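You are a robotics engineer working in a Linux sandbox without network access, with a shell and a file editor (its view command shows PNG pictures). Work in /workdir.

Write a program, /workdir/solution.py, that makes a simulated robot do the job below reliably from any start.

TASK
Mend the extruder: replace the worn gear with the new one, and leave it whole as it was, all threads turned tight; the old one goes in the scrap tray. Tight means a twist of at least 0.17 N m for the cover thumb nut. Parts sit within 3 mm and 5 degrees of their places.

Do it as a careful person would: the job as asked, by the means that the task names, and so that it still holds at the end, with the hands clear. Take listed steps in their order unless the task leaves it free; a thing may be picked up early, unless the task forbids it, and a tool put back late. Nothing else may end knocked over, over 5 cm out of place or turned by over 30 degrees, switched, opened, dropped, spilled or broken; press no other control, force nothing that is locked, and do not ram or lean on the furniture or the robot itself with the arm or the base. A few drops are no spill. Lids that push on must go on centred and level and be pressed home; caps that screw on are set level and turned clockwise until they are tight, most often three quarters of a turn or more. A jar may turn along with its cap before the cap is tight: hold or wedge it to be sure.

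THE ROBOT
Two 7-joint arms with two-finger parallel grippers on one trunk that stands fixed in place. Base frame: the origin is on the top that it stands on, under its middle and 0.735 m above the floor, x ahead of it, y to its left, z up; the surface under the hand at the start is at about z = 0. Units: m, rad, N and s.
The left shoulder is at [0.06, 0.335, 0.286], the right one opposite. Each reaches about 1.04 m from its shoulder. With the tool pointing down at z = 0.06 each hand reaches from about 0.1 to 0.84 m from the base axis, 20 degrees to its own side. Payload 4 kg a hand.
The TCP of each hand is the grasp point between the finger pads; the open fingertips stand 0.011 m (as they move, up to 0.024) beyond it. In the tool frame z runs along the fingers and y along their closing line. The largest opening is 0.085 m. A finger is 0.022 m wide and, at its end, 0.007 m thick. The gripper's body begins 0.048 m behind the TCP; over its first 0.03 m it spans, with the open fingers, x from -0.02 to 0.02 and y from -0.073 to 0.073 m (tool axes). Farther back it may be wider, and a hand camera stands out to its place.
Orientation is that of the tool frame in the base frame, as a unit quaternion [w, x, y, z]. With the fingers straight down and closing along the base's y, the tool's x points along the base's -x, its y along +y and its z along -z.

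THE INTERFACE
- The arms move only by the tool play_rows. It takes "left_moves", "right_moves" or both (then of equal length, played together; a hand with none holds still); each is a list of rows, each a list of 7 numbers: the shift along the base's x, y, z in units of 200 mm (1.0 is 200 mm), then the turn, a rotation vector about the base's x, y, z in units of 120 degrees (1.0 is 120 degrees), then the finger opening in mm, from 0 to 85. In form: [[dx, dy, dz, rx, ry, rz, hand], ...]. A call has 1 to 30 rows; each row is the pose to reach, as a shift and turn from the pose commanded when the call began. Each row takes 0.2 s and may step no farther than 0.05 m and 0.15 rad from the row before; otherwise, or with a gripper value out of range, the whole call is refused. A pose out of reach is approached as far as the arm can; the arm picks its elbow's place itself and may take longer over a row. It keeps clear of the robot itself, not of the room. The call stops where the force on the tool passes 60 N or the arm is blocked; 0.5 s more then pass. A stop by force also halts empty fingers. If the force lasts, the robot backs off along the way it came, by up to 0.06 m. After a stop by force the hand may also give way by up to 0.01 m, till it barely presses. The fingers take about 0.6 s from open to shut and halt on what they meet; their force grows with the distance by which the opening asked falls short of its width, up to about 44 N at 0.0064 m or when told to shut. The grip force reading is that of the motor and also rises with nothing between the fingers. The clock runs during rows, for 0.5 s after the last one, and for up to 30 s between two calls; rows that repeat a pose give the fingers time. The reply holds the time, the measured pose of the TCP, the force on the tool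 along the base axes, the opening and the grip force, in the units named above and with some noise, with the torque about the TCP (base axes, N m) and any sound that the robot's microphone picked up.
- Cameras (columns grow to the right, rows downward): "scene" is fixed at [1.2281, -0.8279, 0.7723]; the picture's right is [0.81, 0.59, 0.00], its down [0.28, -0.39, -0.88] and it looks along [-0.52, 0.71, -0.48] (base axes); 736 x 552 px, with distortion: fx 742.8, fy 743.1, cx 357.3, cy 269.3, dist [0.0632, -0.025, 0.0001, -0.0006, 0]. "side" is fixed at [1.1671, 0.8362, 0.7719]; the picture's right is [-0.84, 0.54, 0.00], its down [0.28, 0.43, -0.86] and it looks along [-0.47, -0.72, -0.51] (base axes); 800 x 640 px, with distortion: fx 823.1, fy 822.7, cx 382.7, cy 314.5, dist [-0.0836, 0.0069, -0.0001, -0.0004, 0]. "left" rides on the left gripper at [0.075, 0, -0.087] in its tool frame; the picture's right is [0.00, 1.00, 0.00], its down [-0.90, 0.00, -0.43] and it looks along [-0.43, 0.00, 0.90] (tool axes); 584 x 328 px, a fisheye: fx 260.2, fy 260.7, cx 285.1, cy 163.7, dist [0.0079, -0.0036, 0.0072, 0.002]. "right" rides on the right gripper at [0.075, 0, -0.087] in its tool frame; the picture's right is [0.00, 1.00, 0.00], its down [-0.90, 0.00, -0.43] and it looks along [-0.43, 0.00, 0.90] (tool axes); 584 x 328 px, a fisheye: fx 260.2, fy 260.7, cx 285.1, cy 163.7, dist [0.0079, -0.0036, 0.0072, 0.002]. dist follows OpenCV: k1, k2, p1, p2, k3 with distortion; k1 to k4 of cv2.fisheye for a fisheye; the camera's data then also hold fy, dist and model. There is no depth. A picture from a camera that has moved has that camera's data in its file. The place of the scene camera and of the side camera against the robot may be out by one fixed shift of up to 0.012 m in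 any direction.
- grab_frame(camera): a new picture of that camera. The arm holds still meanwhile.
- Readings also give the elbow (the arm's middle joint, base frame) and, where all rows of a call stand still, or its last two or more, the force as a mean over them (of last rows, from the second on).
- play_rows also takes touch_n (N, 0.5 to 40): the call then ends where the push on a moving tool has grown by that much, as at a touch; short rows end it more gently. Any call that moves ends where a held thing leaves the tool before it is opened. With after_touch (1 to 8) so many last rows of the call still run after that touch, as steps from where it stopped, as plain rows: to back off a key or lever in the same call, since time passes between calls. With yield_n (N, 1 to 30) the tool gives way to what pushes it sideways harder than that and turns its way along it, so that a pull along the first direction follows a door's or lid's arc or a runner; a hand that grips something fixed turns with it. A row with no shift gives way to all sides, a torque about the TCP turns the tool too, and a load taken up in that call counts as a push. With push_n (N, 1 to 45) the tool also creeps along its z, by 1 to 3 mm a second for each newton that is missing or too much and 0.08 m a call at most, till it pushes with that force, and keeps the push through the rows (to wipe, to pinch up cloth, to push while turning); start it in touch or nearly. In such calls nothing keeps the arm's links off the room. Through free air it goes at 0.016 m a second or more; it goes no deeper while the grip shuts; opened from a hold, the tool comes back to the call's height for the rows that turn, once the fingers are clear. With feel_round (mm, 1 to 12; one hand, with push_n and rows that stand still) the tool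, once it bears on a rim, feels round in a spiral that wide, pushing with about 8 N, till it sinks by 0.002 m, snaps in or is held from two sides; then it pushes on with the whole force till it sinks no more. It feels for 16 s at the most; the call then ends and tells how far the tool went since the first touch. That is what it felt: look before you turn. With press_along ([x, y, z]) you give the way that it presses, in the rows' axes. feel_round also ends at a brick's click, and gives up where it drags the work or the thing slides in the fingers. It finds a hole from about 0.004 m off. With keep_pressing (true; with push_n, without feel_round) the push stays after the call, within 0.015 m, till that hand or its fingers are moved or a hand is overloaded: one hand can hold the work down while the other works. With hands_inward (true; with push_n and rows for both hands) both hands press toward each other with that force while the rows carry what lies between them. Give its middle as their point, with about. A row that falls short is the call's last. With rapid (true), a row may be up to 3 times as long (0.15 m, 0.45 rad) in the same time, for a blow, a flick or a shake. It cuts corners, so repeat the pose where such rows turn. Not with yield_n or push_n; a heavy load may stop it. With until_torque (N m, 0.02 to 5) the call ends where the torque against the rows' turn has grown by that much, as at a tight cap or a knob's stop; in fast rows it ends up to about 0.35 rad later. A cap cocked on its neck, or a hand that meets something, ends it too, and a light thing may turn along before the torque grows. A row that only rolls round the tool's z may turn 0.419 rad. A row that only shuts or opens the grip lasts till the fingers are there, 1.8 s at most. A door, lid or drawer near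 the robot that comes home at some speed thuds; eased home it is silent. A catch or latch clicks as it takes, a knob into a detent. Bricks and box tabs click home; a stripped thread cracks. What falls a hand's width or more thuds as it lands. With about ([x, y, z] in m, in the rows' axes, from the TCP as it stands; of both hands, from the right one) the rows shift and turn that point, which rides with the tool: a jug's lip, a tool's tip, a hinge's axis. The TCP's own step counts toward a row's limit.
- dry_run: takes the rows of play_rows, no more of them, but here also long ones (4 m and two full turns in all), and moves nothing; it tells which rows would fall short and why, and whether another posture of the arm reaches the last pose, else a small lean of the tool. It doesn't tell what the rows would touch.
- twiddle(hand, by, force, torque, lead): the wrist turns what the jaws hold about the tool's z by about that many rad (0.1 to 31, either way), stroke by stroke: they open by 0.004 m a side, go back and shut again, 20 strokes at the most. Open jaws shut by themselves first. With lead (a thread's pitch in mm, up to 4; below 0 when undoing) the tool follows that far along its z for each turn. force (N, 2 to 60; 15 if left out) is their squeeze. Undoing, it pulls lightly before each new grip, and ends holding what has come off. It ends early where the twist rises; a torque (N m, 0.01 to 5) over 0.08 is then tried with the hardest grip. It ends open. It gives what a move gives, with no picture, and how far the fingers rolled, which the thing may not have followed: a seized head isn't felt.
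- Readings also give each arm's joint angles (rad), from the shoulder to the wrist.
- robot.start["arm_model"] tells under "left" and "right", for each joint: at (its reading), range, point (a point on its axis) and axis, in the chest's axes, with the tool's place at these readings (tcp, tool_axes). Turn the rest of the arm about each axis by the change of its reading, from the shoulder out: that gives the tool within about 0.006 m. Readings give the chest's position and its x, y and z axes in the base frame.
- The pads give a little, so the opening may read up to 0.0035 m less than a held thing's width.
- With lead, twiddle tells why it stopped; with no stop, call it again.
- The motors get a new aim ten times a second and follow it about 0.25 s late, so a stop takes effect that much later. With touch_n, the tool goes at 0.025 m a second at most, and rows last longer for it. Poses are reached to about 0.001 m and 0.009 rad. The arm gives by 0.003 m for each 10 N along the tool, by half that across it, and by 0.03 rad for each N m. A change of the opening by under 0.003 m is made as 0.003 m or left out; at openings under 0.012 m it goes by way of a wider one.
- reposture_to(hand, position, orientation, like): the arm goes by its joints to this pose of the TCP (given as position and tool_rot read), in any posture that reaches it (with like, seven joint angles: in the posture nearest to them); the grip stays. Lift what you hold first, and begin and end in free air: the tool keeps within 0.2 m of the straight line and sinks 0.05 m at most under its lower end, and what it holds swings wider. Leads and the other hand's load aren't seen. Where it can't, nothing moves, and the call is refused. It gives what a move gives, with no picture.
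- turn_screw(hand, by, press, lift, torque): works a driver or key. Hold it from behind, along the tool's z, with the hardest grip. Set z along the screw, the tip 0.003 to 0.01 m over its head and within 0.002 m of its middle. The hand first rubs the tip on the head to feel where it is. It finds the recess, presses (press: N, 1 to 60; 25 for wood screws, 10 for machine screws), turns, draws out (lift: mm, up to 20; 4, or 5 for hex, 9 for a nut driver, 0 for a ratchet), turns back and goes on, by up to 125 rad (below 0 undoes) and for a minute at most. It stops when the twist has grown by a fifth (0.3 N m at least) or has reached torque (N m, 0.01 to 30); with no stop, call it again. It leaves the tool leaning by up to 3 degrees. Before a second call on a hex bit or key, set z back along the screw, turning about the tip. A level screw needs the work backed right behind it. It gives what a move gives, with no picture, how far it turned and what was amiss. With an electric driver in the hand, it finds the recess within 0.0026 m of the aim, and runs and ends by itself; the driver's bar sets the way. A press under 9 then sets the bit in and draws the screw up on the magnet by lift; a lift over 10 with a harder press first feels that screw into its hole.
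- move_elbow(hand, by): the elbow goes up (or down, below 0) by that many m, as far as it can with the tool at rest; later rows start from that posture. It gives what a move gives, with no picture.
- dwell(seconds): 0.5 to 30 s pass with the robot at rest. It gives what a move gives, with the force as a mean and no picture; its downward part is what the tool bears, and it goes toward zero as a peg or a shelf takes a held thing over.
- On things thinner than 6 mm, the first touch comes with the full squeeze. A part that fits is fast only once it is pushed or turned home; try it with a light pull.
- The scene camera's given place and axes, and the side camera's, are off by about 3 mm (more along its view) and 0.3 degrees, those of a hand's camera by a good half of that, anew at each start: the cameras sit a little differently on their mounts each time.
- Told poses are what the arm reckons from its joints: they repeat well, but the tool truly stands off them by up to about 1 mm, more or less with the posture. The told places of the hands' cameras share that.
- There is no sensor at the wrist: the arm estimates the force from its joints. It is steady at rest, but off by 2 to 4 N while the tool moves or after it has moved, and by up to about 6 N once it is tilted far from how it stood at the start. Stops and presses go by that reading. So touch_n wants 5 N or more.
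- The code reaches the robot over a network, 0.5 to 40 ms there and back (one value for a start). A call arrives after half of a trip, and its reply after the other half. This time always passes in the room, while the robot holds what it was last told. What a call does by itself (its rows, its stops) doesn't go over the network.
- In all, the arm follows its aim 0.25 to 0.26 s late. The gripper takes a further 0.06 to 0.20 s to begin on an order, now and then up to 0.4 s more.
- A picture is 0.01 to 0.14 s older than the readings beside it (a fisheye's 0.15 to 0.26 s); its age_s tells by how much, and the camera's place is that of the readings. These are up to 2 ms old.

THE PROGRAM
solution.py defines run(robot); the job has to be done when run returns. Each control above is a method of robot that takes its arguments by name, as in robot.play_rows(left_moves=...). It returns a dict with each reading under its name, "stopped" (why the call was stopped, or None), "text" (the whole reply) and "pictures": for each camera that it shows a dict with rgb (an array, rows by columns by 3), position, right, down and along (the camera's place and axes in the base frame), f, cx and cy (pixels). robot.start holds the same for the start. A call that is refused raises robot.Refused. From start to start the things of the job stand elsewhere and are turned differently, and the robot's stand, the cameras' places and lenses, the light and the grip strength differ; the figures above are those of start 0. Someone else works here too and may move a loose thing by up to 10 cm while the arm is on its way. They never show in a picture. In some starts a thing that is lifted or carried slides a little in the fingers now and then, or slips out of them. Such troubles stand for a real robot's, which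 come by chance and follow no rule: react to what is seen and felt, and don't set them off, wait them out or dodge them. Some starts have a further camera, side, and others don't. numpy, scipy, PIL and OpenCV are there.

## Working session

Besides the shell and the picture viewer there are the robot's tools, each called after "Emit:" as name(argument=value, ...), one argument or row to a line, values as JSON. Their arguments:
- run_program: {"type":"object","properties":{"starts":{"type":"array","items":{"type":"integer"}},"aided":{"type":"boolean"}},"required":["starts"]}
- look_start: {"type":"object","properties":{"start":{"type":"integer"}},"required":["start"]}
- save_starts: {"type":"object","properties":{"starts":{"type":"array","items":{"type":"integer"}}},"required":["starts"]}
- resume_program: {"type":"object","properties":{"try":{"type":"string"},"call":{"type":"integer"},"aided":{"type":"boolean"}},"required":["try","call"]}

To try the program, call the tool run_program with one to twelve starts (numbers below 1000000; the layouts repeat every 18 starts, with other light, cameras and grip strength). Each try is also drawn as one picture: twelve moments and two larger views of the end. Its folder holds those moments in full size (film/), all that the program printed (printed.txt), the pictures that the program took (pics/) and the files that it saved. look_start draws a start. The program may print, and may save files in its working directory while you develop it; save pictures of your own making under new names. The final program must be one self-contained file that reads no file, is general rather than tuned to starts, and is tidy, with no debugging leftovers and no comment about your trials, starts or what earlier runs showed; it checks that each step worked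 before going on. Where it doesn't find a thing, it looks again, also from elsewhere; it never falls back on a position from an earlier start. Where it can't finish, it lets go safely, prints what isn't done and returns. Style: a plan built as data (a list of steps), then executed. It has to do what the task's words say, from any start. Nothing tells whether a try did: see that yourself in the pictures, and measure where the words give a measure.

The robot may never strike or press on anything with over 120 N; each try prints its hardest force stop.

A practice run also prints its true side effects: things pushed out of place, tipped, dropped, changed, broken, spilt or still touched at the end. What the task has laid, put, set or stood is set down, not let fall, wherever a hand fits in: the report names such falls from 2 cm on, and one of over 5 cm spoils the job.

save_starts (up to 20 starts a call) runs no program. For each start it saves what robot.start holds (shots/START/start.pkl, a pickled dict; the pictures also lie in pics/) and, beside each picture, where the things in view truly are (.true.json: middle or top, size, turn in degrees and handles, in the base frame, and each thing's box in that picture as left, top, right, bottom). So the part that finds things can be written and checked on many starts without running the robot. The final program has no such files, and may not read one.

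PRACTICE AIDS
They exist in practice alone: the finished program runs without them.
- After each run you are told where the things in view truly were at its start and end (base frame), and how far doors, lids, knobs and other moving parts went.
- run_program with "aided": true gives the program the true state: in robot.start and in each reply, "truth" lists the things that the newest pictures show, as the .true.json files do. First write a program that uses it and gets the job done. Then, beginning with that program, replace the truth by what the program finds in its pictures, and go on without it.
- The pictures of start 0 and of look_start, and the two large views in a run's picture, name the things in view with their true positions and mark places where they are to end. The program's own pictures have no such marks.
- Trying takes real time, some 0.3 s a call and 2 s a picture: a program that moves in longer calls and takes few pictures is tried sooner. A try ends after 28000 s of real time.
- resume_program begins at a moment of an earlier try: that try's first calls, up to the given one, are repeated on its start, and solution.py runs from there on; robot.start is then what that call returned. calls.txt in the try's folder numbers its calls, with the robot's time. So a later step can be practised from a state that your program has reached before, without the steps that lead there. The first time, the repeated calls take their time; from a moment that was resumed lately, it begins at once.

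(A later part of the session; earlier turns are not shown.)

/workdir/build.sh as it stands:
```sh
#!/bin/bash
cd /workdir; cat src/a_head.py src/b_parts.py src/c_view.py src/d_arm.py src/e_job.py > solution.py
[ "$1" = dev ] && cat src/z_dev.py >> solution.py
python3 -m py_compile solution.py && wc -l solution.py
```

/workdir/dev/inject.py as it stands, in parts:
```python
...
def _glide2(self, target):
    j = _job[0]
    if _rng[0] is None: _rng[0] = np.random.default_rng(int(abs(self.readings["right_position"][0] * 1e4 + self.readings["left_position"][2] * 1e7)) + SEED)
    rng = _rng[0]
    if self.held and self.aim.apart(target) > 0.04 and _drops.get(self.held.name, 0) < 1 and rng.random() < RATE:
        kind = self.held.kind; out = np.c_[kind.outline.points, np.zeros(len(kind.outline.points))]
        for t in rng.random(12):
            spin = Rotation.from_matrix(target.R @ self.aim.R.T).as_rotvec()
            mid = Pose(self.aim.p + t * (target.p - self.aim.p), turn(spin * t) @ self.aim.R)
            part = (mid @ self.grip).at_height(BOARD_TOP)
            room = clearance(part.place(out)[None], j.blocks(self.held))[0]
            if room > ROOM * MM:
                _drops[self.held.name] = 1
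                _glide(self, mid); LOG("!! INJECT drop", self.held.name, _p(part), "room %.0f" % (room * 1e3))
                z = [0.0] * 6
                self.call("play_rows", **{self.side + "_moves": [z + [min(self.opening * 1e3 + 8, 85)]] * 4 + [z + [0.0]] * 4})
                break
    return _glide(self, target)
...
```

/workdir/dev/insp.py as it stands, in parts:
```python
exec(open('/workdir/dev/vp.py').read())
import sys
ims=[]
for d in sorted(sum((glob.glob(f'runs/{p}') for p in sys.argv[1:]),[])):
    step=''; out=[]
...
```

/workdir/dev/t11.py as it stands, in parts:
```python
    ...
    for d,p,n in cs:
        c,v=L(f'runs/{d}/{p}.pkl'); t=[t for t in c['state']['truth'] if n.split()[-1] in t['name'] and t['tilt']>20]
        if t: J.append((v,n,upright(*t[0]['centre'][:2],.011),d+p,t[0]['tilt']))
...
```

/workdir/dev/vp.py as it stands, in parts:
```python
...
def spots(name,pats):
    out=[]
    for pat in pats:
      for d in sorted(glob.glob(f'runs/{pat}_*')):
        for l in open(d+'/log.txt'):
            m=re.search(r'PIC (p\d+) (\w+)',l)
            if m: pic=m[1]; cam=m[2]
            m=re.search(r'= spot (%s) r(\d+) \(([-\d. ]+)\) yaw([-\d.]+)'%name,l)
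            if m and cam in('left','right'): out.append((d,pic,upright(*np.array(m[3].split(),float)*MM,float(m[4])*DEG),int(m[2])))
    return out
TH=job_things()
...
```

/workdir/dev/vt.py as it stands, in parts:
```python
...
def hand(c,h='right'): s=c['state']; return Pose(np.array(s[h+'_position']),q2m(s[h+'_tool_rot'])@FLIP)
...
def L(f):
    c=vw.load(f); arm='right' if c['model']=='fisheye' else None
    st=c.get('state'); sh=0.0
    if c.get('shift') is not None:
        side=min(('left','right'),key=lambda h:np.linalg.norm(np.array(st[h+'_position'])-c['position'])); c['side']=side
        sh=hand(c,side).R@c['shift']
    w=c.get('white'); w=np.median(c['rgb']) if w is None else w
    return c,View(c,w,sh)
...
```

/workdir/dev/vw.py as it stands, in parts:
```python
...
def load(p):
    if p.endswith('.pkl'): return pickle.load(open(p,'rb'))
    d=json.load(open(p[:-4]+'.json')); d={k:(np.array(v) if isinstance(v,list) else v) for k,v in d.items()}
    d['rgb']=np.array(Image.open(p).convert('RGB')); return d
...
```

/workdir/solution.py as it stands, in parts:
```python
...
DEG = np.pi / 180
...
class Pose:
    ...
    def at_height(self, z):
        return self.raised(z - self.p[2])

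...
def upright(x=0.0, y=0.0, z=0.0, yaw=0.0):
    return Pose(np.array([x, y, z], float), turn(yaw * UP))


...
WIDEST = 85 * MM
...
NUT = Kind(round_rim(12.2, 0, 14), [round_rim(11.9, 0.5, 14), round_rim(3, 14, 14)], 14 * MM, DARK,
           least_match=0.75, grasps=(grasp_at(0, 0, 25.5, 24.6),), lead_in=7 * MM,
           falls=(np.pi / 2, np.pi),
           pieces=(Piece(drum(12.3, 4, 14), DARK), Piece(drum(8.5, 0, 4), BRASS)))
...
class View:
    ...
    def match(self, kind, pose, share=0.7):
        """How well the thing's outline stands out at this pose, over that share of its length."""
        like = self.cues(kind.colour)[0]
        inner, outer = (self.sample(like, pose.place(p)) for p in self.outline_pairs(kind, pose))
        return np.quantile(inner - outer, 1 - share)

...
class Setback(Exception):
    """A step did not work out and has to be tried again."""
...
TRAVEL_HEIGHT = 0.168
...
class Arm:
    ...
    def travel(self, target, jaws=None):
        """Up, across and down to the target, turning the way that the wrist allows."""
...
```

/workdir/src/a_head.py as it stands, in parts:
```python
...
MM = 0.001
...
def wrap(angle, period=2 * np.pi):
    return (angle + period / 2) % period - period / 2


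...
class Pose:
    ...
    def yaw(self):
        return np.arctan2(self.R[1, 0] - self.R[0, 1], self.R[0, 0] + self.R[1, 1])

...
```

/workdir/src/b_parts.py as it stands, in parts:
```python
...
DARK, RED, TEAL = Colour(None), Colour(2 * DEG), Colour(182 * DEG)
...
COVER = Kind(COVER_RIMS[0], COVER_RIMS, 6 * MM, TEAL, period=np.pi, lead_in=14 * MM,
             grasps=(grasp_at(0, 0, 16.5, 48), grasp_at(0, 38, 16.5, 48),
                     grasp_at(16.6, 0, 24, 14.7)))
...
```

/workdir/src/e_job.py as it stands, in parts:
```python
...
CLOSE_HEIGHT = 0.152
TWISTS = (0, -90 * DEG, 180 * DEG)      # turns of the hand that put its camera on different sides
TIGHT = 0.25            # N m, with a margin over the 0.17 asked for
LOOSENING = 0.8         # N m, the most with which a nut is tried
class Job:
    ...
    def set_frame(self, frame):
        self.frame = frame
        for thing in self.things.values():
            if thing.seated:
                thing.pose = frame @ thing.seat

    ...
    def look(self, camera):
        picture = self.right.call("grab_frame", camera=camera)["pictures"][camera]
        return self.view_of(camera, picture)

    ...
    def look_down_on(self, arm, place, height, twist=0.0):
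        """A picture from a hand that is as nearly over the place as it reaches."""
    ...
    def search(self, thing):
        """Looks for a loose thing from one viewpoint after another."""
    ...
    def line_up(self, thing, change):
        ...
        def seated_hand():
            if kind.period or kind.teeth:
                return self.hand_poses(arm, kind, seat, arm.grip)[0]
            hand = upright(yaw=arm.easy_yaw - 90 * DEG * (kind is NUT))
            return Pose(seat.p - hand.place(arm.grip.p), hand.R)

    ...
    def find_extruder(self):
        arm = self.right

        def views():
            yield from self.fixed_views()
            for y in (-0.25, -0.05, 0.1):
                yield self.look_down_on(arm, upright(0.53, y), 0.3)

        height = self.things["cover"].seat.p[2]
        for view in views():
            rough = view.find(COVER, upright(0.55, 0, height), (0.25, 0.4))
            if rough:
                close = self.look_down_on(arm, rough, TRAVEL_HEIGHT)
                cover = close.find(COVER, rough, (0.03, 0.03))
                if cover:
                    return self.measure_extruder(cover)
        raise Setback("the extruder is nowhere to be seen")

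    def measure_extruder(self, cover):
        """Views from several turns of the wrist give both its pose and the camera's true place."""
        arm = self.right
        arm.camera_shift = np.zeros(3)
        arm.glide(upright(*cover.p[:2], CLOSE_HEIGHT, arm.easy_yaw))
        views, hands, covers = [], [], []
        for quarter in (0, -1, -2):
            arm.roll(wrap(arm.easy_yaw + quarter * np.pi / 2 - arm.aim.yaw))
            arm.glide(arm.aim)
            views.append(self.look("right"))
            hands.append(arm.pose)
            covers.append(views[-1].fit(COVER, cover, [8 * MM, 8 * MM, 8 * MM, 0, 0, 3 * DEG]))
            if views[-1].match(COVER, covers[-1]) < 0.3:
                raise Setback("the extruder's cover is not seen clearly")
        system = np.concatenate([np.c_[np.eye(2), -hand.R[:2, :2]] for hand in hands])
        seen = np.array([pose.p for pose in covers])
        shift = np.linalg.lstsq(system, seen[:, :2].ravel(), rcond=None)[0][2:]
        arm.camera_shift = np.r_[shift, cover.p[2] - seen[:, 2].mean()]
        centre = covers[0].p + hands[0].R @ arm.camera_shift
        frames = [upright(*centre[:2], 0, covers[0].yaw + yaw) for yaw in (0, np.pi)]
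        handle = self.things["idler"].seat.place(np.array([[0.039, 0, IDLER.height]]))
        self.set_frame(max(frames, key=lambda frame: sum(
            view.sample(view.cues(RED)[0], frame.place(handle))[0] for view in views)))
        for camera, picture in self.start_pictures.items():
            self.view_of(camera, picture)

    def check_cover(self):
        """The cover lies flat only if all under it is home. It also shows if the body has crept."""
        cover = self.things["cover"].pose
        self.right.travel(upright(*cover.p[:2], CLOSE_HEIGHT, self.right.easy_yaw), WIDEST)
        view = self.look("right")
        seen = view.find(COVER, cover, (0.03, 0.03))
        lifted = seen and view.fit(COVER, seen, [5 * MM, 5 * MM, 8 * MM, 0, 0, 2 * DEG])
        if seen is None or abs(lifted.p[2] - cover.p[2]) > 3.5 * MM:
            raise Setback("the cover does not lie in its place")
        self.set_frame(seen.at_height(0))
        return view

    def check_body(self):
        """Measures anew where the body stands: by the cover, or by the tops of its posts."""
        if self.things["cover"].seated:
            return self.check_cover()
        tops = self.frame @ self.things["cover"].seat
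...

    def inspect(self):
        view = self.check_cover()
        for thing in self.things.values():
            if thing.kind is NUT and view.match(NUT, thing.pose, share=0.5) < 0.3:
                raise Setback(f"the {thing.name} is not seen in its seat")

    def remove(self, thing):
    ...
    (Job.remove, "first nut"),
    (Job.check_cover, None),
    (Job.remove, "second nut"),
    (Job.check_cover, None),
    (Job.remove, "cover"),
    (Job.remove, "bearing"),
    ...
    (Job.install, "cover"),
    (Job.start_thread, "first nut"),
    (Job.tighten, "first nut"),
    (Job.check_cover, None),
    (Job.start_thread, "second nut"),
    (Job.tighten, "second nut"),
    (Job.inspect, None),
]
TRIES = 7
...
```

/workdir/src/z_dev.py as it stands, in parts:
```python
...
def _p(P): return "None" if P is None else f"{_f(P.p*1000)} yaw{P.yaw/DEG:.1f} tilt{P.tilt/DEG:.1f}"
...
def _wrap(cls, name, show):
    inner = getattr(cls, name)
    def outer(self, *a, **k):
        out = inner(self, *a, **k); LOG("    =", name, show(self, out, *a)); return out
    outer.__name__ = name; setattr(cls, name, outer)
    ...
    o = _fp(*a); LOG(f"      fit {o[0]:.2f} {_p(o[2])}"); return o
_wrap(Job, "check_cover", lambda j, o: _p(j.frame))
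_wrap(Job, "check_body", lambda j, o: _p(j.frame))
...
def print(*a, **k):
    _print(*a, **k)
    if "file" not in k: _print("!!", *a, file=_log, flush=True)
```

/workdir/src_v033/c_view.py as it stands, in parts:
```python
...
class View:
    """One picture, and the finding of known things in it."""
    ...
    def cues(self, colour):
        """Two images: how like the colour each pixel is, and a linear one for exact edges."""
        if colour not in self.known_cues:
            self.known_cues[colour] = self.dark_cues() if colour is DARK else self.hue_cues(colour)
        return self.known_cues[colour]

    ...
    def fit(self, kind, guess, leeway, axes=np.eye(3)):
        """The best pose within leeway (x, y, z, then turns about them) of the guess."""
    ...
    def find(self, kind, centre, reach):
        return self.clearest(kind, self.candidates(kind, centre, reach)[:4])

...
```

View /workdir/dev/insp.png

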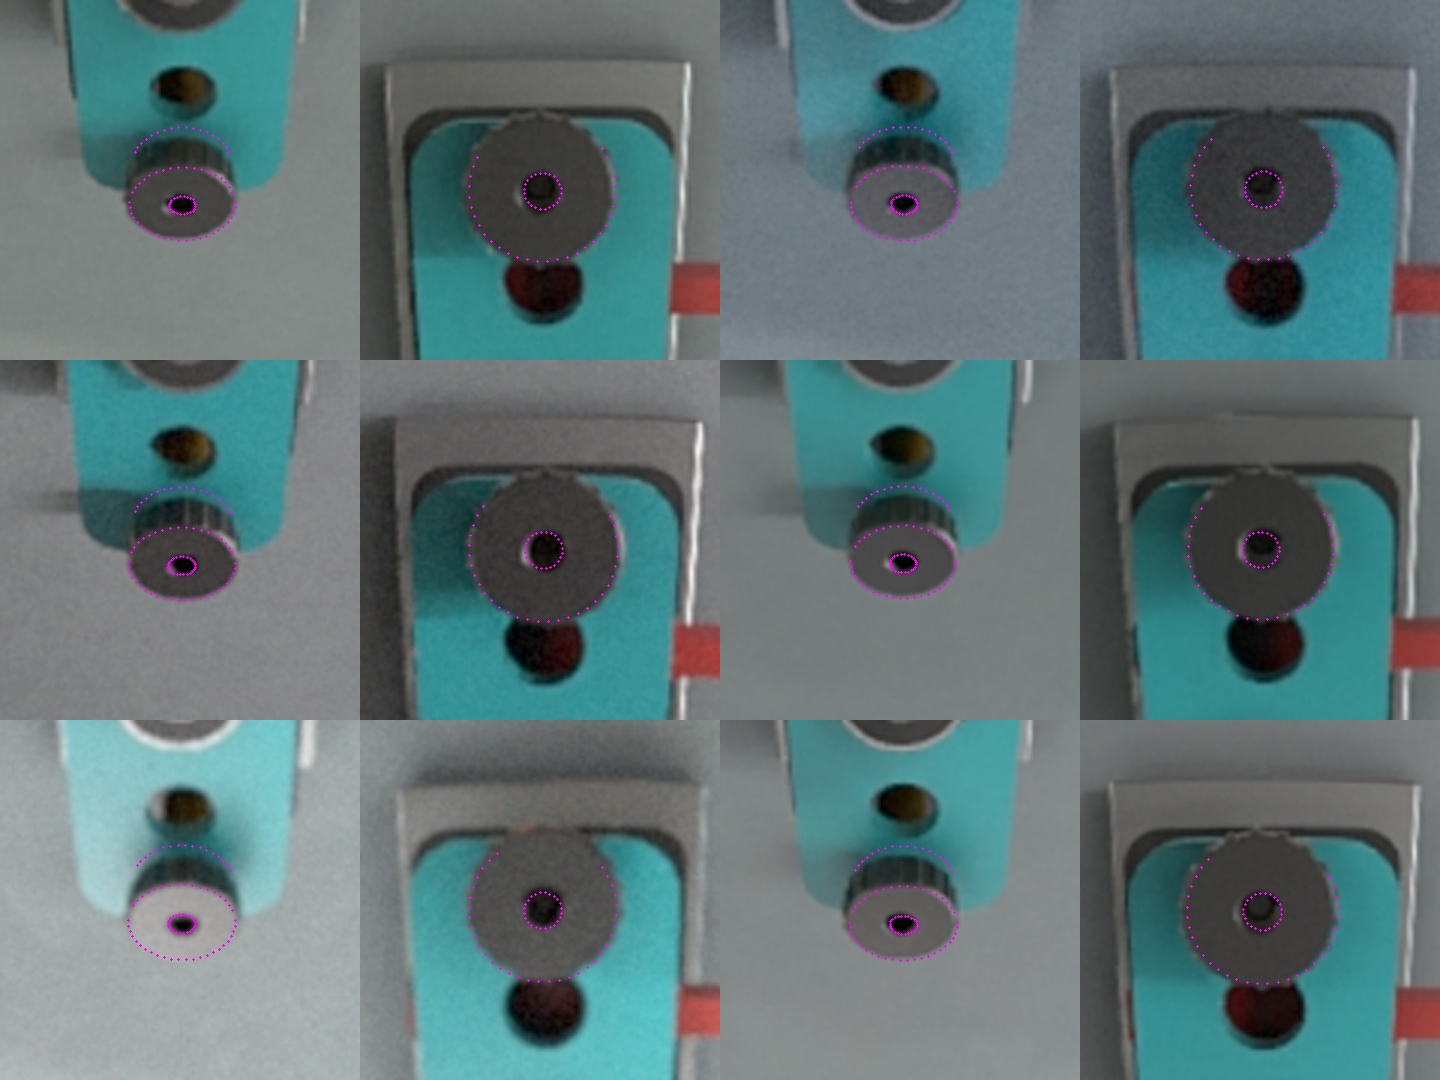

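```bash
cd /workdir; cp -r src src_v038; python3 - <<'E'
import re
p='src/e_job.py'; s=open(p).read()
def rep(a,b):
    global s
    assert s.count(a)==1,(s.count(a),a); s=s.replace(a,b)
rep('''TIGHT = 0.25 ''','''NUT_TWIST = -90 * DEG                   # the one with which a nut is set on its stud
TIGHT = 0.25 ''')
rep("upright(yaw=arm.easy_yaw - 90 * DEG * (kind is NUT))","upright(yaw=arm.easy_yaw + NUT_TWIST * (kind is NUT))")
rep('''    def check_cover(self):
''','''    def check_cover(self, twist=0.0):
''')
rep('''        self.right.travel(upright(*cover.p[:2], CLOSE_HEIGHT, self.right.easy_yaw), WIDEST)
''','''        self.right.travel(upright(*cover.p[:2], CLOSE_HEIGHT, self.right.easy_yaw + twist), WIDEST)
''')
rep('''        self.set_frame(seen.at_height(0))
        return view

''','''        self.set_frame(seen.at_height(0))

    def sight_studs(self):
        """Seen with the hand turned as for a nut, studs and nut share the camera's error."""
        self.check_cover(NUT_TWIST)

''')
rep('''    def inspect(self):
        view = self.check_cover()
        for thing in self.things.values():
            if thing.kind is NUT and view.match(NUT, thing.pose, share=0.5) < 0.3:
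                raise Setback(f"the {thing.name} is not seen in its seat")
''','''    def inspect(self, nut):
        """A nut's top can shine like the board from one side, so others are tried too."""
        views = (self.look_down_on(self.right, nut.pose, TRAVEL_HEIGHT, twist) for twist in TWISTS)
        if not any(view.match(NUT, nut.pose, share=0.5) > 0.3 for view in views):
            raise Setback(f"the {nut.name} is not seen in its seat")
''')
rep('''    (Job.start_thread, "first nut"),
    (Job.tighten, "first nut"),
    (Job.check_cover, None),
''','''    (Job.sight_studs, None),
    (Job.start_thread, "first nut"),
    (Job.tighten, "first nut"),
    (Job.sight_studs, None),
''')
rep('''    (Job.inspect, None),
''','''    (Job.check_cover, None),
    (Job.inspect, "first nut"),
    (Job.inspect, "second nut"),
''')
open(p,'w').write(s)
p='src/z_dev.py'; s=open(p).read()
rep('_wrap(Job, "check_cover", lambda j, o: _p(j.frame))','_wrap(Job, "check_cover", lambda j, o, *a: _p(j.frame))')
open(p,'w').write(s)
E
./build.sh; awk 'length>100{print FILENAME": "FNR}' solution.py; python3 -m pyflakes solution.py 2>&1 | head
python3 - <<'E'
import re,collections
s=open('/workdir/solution.py').read()
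names=set(re.findall(r'^\s*def (\w+)',s,re.M))|set(re.findall(r'\b([A-Z][A-Z_]{2,})\b',s))|set(re.findall(r'import (\w+)',s))
print([n for n in names if len(re.findall(r'\b'+n+r'\b',s))<2])
E
sed -n 205,226p src/e_job.py; grep -n "STEP start thread first" -A45 runs/038_start2027/log.txt | cut -c1-200
```

```text
1458 solution.py
python3.13: No module named pyflakes
['__post_init__', '__matmul__', 'numpy', 'run']
            if thing.pose is None or not thing.postures[0].falls:
                if self.spot(view, thing, *board):
                    return
                continue
            for place in self.likely_places(view, thing, *board)[:2]:
                if all(place.apart(other) > 10 * MM for other in examined):
                    examined.append(place)
                    if self.examine(thing, place):
                        return
        raise Setback(f"the {thing.name} is nowhere to be seen")

    def follow(self, thing, view=None):
        """Finds a loose thing again, in this view if it can. Tells if it was as expected."""
        kind, before = thing.kind, thing.pose.levelled()
        if kind.swings:
            found = self.examine(thing, before)
        else:
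            found = any(self.spot(view, thing, before, (reach, reach)) for reach in (0.02, 0.11))
        if not found:
            self.search(thing)
        return thing.kind is kind and thing.pose.apart(before) < 3 * MM

397:STEP start thread first nut call 273
398-    = best_grasp 0 (611.2 -190.7 36.5) yaw-89.8 tilt0.0 room 19
399-  #274 t=781.3 r move<glide  (568.5 -71.5 168.4) yaw-89.9 tilt0.5 F(-1 0 1) Tz-0.18 o=85.1/0 w=0.74 ez=0.57 
400-  #275 t=782.8 r move<glide  (611.0 -190.5 167.6) yaw-89.8 tilt0.3 F(-1 -1 1) Tz-0.13 o=38.7/0 w=0.96 ez=0.57 
401-  #276 t=784.1 r move<glide  (611.0 -190.5 81.6) yaw-89.8 tilt0.3 F(-0 2 1) Tz-0.15 o=38.7/0 w=0.90 ez=0.54 
402-  #277 t=784.1 PIC p056 right
403-    = spot first nut r20 (611.2 -190.7 11.0) yaw0.2 tilt0.0 m1.30
404-  #278 t=785.1 r move<glide  (611.1 -190.5 81.6) yaw-89.8 tilt0.4 F(-0 2 1) Tz-0.15 o=38.7/0 w=0.90 ez=0.54 
405-  #279 t=787.8 r move<feel_down {'touch_n': 7} (611.1 -190.3 36.7) yaw-89.8 tilt0.4 F(-0 -0 1) Tz-0.08 o=38.7/0 w=0.88 ez=0.52 
406-    = feel_down short 0.2
407-  #280 t=789.1 r set_jaws<close_on  (611.2 -190.3 36.7) yaw-89.8 tilt0.4 F(0 0 2) Tz-0.05 o=24.9/40 w=0.88 ez=0.52 
408-  #281 t=791.0 r move<take_loose  (611.4 -190.1 36.5) yaw-89.7 tilt0.4 F(-8 -3 22) Tz-0.04 o=24.9/40 w=0.88 ez=0.52 
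409-  #282 t=792.1 r move<glide  (611.4 -190.4 66.7) yaw-89.8 tilt0.1 F(-1 0 2) Tz-0.10 o=24.9/40 w=0.90 ez=0.53 
410-  #283 t=792.1 PIC p057 right
411-      truth in hand cover thumb nut (-1.4 0.6 -25.7) tilt 0
412-    = grip_seen first nut depth0 (1.3 -0.2 -25.5) yaw89.8 tilt0.4 was (0.6 -0.4 -25.5) yaw89.8 tilt0.4
413-  #284 t=793.5 r move<glide  (611.3 -190.5 168.1) yaw-89.8 tilt0.3 F(0 0 1) Tz-0.22 o=24.9/40 w=0.96 ez=0.57 
414-  #285 t=795.1 r roll<travel  (610.6 -189.1 167.7) yaw-165.4 tilt0.1 F(-1 -1 0) Tz-0.16 o=0.0/32 w=0.14 ez=0.60 ['heard: thud', 'stopped in row 5 (right hand): the held thing left the tool; the co
415-!! start thread first nut: the first nut slipped out of the fingers
416-  #286 t=796.4 r set_jaws<recover  (610.6 -189.1 168.0) yaw-165.3 tilt0.2 F(-3 -1 1) Tz-0.22 o=29.9/0 w=0.13 ez=0.60 
417-  #287 t=798.2 r roll<travel  (610.6 -189.4 167.7) yaw-87.9 tilt0.2 F(-2 0 2) Tz-0.20 o=29.9/0 w=0.97 ez=0.57 
418-  #288 t=799.1 r move<glide  (609.2 -209.3 200.3) yaw-89.8 tilt0.1 F(-2 0 1) Tz-0.22 o=29.9/0 w=1.00 ez=0.58 
419-  #289 t=799.1 PIC p058 right
420-  #290 t=800.1 r move<glide  (605.3 -221.6 167.9) yaw-90.2 tilt0.2 F(-1 -0 1) Tz-0.07 o=29.9/0 w=0.98 ez=0.57 
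421-  #291 t=800.1 PIC p059 right
422-  #292 t=802.0 r roll<travel  (605.9 -221.3 168.4) yaw177.3 tilt0.1 F(-0 1 0) Tz-0.19 o=29.9/0 w=0.01 ez=0.60 
423-  #293 t=802.9 r move<glide  (585.9 -201.5 167.9) yaw180.0 tilt0.3 F(-1 0 0) Tz-0.11 o=29.9/0 w=0.01 ez=0.61 
424-  #294 t=802.9 PIC p060 right
425-  #295 t=805.1 r roll<travel  (585.8 -201.9 167.4) yaw88.4 tilt0.1 F(-1 1 1) Tz-0.15 o=29.9/0 w=-1.26 ez=0.55 
426-  #296 t=806.0 r move<glide  (605.4 -182.1 167.6) yaw90.0 tilt0.1 F(-2 -1 -1) Tz0.00 o=29.9/0 w=-1.30 ez=0.54 
427-  #297 t=806.0 PIC p061 right
428-      fit 0.91 (605.0 -201.0 11.0) yaw0.3 tilt0.0
429-      fit 0.64 (605.0 -201.2 11.0) yaw-2.7 tilt0.0
430-      fit 0.66 (604.5 -200.9 11.0) yaw0.3 tilt0.0
431-    = examine first nut True posture 0 (605.0 -201.0 11.0) yaw0.3 tilt0.0 rough (605.5 -201.5 11.0) yaw0.3 tilt0.0 TRUE cover thumb nut (607.0 -200.0 18.0) tilt 0
432-    = best_grasp 0 (605.0 -201.0 36.5) yaw-89.7 tilt0.0 room 18
433-  #298 t=812.4 r roll<travel  (605.9 -182.2 167.5) yaw-87.9 tilt0.2 F(-3 -1 1) Tz-0.09 o=38.7/0 w=0.72 ez=0.50 
434-  #299 t=813.3 r move<glide  (605.6 -200.6 167.9) yaw-89.8 tilt0.3 F(-1 1 1) Tz-0.13 o=38.7/0 w=0.71 ez=0.50 
435-  #300 t=814.6 r move<glide  (604.6 -201.6 80.9) yaw-89.8 tilt0.1 F(-2 -1 0) Tz-0.10 o=38.7/0 w=0.64 ez=0.46 
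436-  #301 t=814.6 PIC p062 right
437-    = spot first nut r20 (607.7 -202.6 11.0) yaw0.3 tilt0.0 m1.20
438-    = best_grasp 0 (607.7 -202.6 36.5) yaw-89.7 tilt0.0 room 21
439-  #302 t=815.6 r move<glide  (607.6 -202.3 81.1) yaw-89.8 tilt0.1 F(-3 -1 1) Tz-0.16 o=38.7/0 w=0.65 ez=0.46 
440-  #303 t=815.6 PIC p063 right
441-    = spot first nut r20 (607.4 -202.2 11.0) yaw0.3 tilt0.0 m1.08
442-  #304 t=816.6 r move<glide  (607.7 -202.4 81.2) yaw-89.8 tilt0.1 F(-3 -1 1) Tz-0.15 o=38.7/0 w=0.65 ez=0.46 
```

```bash
cd /workdir; cat > dev/cover180.py <<'E'
exec(open('/workdir/dev/vp.py').read())
import sys
for d in sorted(sum((glob.glob(f'runs/{p}') for p in sys.argv[1:]),[])):
    pics=[]
    if not os.path.exists(d+'/log.txt'): continue
    for l in open(d+'/log.txt'):
        m=re.search(r'PIC (p\d+) (\w+)',l)
        if m: pics.append(m[1])
        m=re.search(r'= measure_extruder \(([-\d. ]+)\) yaw([-\d.]+).*shift \(([-\d. ]+)\)',l)
        if m:
            frame=upright(*np.array(m[1].split(),float)*MM,float(m[2])*DEG); sh=np.array(m[3].split(),float)*MM; cover=frame@TH['cover'].seat
            later=L(f'{d}/p{int(pics[-1][1:])+3:03d}.pkl')[0]; out=[]
            for f in sorted(glob.glob(d+'/p0*.pkl'))[len(pics):]:
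                c2=vw.load(f)
                if c2.get('white') is not None and c2['model']=='fisheye' and np.linalg.norm(np.array(c2['state']['right_position'])-c2['position'])<.15: w=c2['white']; break
            for p in pics[-3:-1]:
                c=vw.load(f'{d}/{p}.pkl'); v=View(c,w,hand(c).R@sh)
                seen=v.find(COVER,cover,(.03,.03)); lifted=seen and v.fit(COVER,seen,[5*MM,5*MM,8*MM,0,0,2*DEG])
                out.append(f"m{v.match(COVER,seen):.2f} d{np.round((seen.p-cover.p)[:2]*1000,1)} yaw{wrap(seen.yaw-cover.yaw)/DEG:.2f} z{(lifted.p[2]-cover.p[2])/MM:.1f}" if seen else 'None')
            print(d[5:],*out,sep='   ',flush=True); break
E
python3 dev/cover180.py '031_*' '021_*' '038_*'
```

```text
021_start1001   m1.00 d[ 0.  -0.2] yaw-0.00 z0.5   m1.00 d[0.2 0.2] yaw0.31 z-0.3
021_start1002   m1.00 d[ 0.  -0.2] yaw0.03 z0.2   m1.00 d[0.2 0. ] yaw0.28 z-0.5
021_start1003   m1.00 d[-0.   0.1] yaw-0.00 z0.2   m1.00 d[-0. -0.] yaw0.10 z0.1
021_start1004   m1.00 d[ 0. -0.] yaw-0.00 z0.1   m1.00 d[0.  0.1] yaw0.12 z-0.3
021_start1005   m1.00 d[-0.  -0.1] yaw-0.00 z0.1   m1.00 d[-0.1  0.1] yaw0.12 z-0.1
021_start1006   m1.00 d[ 0.  -0.3] yaw0.02 z0.3   m1.00 d[-0.1 -0.2] yaw-0.01 z-0.2
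021_start367   m1.00 d[-0.  -0.1] yaw-0.01 z-0.0   m1.00 d[-0.   0.1] yaw0.04 z-0.3
021_start368   m1.00 d[0.1 0. ] yaw0.01 z-0.3   m1.00 d[0.1 0.2] yaw-0.00 z-0.3
021_start369   m1.00 d[ 0.  -0.2] yaw0.03 z0.1   m1.00 d[-0.  -0.1] yaw0.20 z-0.6
021_start370   m1.00 d[-0.  0.] yaw0.05 z-0.2   m1.00 d[0.3 0.4] yaw0.15 z-0.3
021_start371   m1.00 d[-0.  -0.1] yaw-0.00 z0.1   m1.00 d[ 0.2 -0.2] yaw0.14 z-0.1
021_start373   m1.00 d[-0.  -0.2] yaw0.03 z0.3   m1.00 d[-0.2 -0. ] yaw0.17 z-0.5
031_start2016   m1.00 d[0. 0.] yaw0.07 z-0.2   m1.00 d[0.1 0.1] yaw0.19 z-0.3
031_start2017   m1.00 d[-0.  -0.3] yaw-0.01 z0.2   m1.00 d[-0.1 -0.2] yaw-0.08 z-0.5
031_start2018   m1.00 d[-0.  0.] yaw-0.02 z0.1   m1.00 d[-0.2  0.3] yaw0.07 z-0.1
031_start2019   m1.00 d[ 0.  -0.1] yaw0.02 z0.3   m1.00 d[-0.1 -0. ] yaw-0.24 z-0.4
031_start2020   m1.00 d[ 0.1 -0. ] yaw-0.00 z0.1   m1.00 d[ 0.2 -0.2] yaw-0.11 z-0.1
031_start2021   m1.00 d[-0.  -0.1] yaw0.01 z0.0   m1.00 d[0.3 0.2] yaw0.03 z-0.4
031_start2022   m1.00 d[-0.1  0. ] yaw-0.04 z-0.2   m1.00 d[-0.   0.1] yaw-0.01 z-0.2
031_start2023   m1.00 d[ 0.1 -0.1] yaw-0.02 z0.1   m1.00 d[-0.  -0.2] yaw0.17 z-0.5
031_start2024   m1.00 d[0.1 0. ] yaw-0.05 z-0.1   m0.90 d[-0. -0.] yaw-0.09 z-0.1
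031_start2025   m1.00 d[-0. -0.] yaw-0.05 z-0.1   m1.00 d[ 0.2 -0.1] yaw0.09 z-0.2
031_start2026   m1.00 d[ 0.  -0.1] yaw0.06 z0.3   m0.98 d[-0.  -0.2] yaw0.01 z-0.2
031_start2027   m0.56 d[ 0.  -0.6] yaw0.05 z0.8   m1.00 d[-0.7 -0.6] yaw0.04 z-0.5
038_start2027   m0.55 d[ 0.1 -0.6] yaw0.02 z0.8   m1.00 d[-0.4 -0.5] yaw-0.00 z-0.2
038_start366   m1.00 d[0.  0.4] yaw0.02 z-0.9   m1.00 d[ 0.2 -0.6] yaw0.14 z0.3
```

```bash
cd /workdir; python3 - <<'E'
exec(open('/workdir/dev/vp.py').read())
d='runs/038_start2027'
c,v=L(d+'/p086.pkl'); frame=upright(.5681,-.0715,0,.5*DEG); cover=frame@TH['cover'].seat
print([round(v.match(COVER,cover,share=s),2) for s in (.4,.5,.6,.7,.8)])
like=v.cues(TEAL)[0]
im=np.vstack([c['rgb'],np.uint8(np.dstack([like]*3)*255)])
cv2.imwrite('dev/glint.png',cv2.resize(im,None,fx=1.5,fy=1.5)[...,::-1])
E
grep -n "measure_extruder\|check_cover" runs/038_start2027/log.txt | head -8 | cut -c1-200
```

```text
[np.float64(1.0), np.float64(1.0), np.float64(0.96), np.float64(0.64), np.float64(0.0)]
11:  #9 t=14.2 r roll<measure_extruder  (566.5 -71.0 151.5) yaw-90.0 tilt0.2 F(-2 -2 1) Tz-0.05 o=85.1/0 w=1.02 ez=0.59 
14:  #12 t=17.3 r roll<measure_extruder  (566.4 -71.4 151.7) yaw179.8 tilt0.3 F(-0 0 2) Tz-0.05 o=85.1/0 w=0.07 ez=0.53 
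17:  #15 t=20.6 r roll<measure_extruder  (566.2 -71.2 152.0) yaw90.0 tilt0.2 F(-2 -0 0) Tz-0.11 o=85.1/0 w=-1.37 ez=0.48 
20:    = measure_extruder (568.5 -72.0 0.0) yaw0.2 tilt0.0 shift (1.09 1.61 2.28) white {'scene': array([113.88788, 125.37417, 126.74194], dtype=float32), 'right': array([105.00151 , 112.86533 , 112.6
68:    = check_cover (568.5 -72.5 0.0) yaw0.4 tilt0.0
108:    = check_cover (568.7 -72.0 0.0) yaw0.5 tilt0.0
396:    = check_cover (568.9 -71.7 0.0) yaw0.3 tilt0.0
539:    = check_cover (569.0 -73.2 0.0) yaw0.1 tilt0.0
```

View /workdir/dev/glint.png

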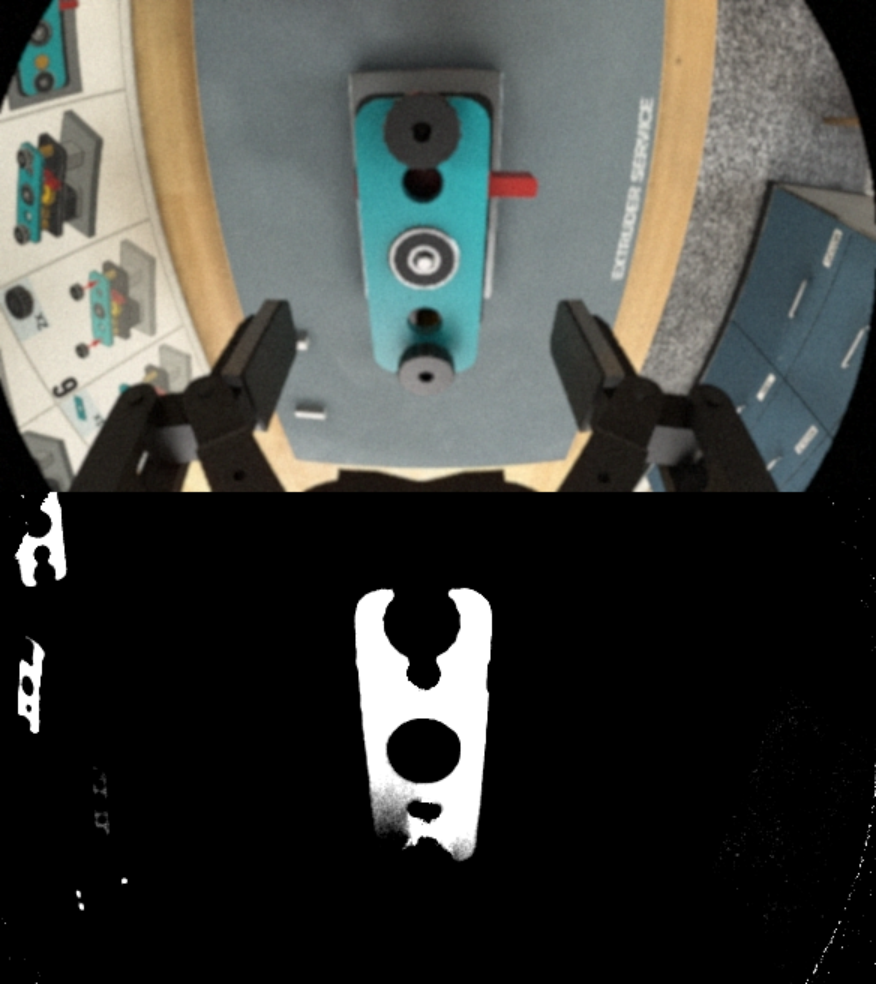

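```bash
cd /workdir; python3 - <<'E'
p='src/e_job.py'; s=open(p).read()
def rep(a,b):
    global s
    assert s.count(a)==1,(s.count(a),a); s=s.replace(a,b)
rep('''            if rough:
                close = self.look_down_on(arm, rough, TRAVEL_HEIGHT)
''','''            for twist in TWISTS if rough else ():
                close = self.look_down_on(arm, rough, TRAVEL_HEIGHT, twist)
''')
rep("views[-1].match(COVER, covers[-1]) < 0.3","views[-1].match(COVER, covers[-1], share=0.5) < 0.5")
a=s.index('        cover = self.things["cover"].pose\n        self.right.travel'); b=s.index('    def sight_studs')
s=s[:a]+'''        arm, cover = self.right, self.things["cover"].pose
        for yaw in (arm.easy_yaw + twist, arm.easy_yaw + twist - 90 * DEG):
            arm.travel(upright(*cover.p[:2], CLOSE_HEIGHT, yaw), WIDEST)
            view = self.look("right")
            seen = view.find(COVER, cover, (0.03, 0.03))
            lifted = seen and view.fit(COVER, seen, [5 * MM, 5 * MM, 8 * MM, 0, 0, 2 * DEG])
            if seen and abs(lifted.p[2] - cover.p[2]) < 3.5 * MM:
                return self.set_frame(seen.at_height(0))
        raise Setback("the cover does not lie in its place")

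'''+s[b:]
open(p,'w').write(s)
E
./build.sh; awk 'length>100{print FILENAME": "FNR}' solution.py; grep -n "def check_cover" -A22 solution.py; ./build.sh dev; cp -r src src_v039
```

```text
1459 solution.py
1298:    def check_cover(self, twist=0.0):
1299-        """The cover lies flat only if all under it is home. It also shows if the body has crept."""
1300-        arm, cover = self.right, self.things["cover"].pose
1301-        for yaw in (arm.easy_yaw + twist, arm.easy_yaw + twist - 90 * DEG):
1302-            arm.travel(upright(*cover.p[:2], CLOSE_HEIGHT, yaw), WIDEST)
1303-            view = self.look("right")
1304-            seen = view.find(COVER, cover, (0.03, 0.03))
1305-            lifted = seen and view.fit(COVER, seen, [5 * MM, 5 * MM, 8 * MM, 0, 0, 2 * DEG])
1306-            if seen and abs(lifted.p[2] - cover.p[2]) < 3.5 * MM:
1307-                return self.set_frame(seen.at_height(0))
1308-        raise Setback("the cover does not lie in its place")
1309-
1310-    def sight_studs(self):
1311-        """Seen with the hand turned as for a nut, studs and nut share the camera's error."""
1312-        self.check_cover(NUT_TWIST)
1313-
1314-    def check_body(self):
1315-        """Measures anew where the body stands: by the cover, or by the tops of its posts."""
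1316-        if self.things["cover"].seated:
1317-            return self.check_cover()
1318-        tops = self.frame @ self.things["cover"].seat
1319-        view = self.look_down_on(self.right, tops, TRAVEL_HEIGHT)
1320-        seen = view.fit(POST_TOPS, tops, [8 * MM, 8 * MM, 0, 0, 0, 5 * DEG])
1532 solution.py
```

```bash
cd /workdir; sed -i 's/        arm.glide(upright(\*cover.p\[:2\], CLOSE_HEIGHT, arm.easy_yaw))/        arm.travel(upright(*cover.p[:2], CLOSE_HEIGHT, arm.easy_yaw))/' src/e_job.py; grep -n "CLOSE_HEIGHT" src/e_job.py; ./build.sh dev; cp src/* src_v039/
```

```text
6:CLOSE_HEIGHT = 0.152
484:        arm.travel(upright(*cover.p[:2], CLOSE_HEIGHT, arm.easy_yaw))
510:            arm.travel(upright(*cover.p[:2], CLOSE_HEIGHT, yaw), WIDEST)
1532 solution.py
```

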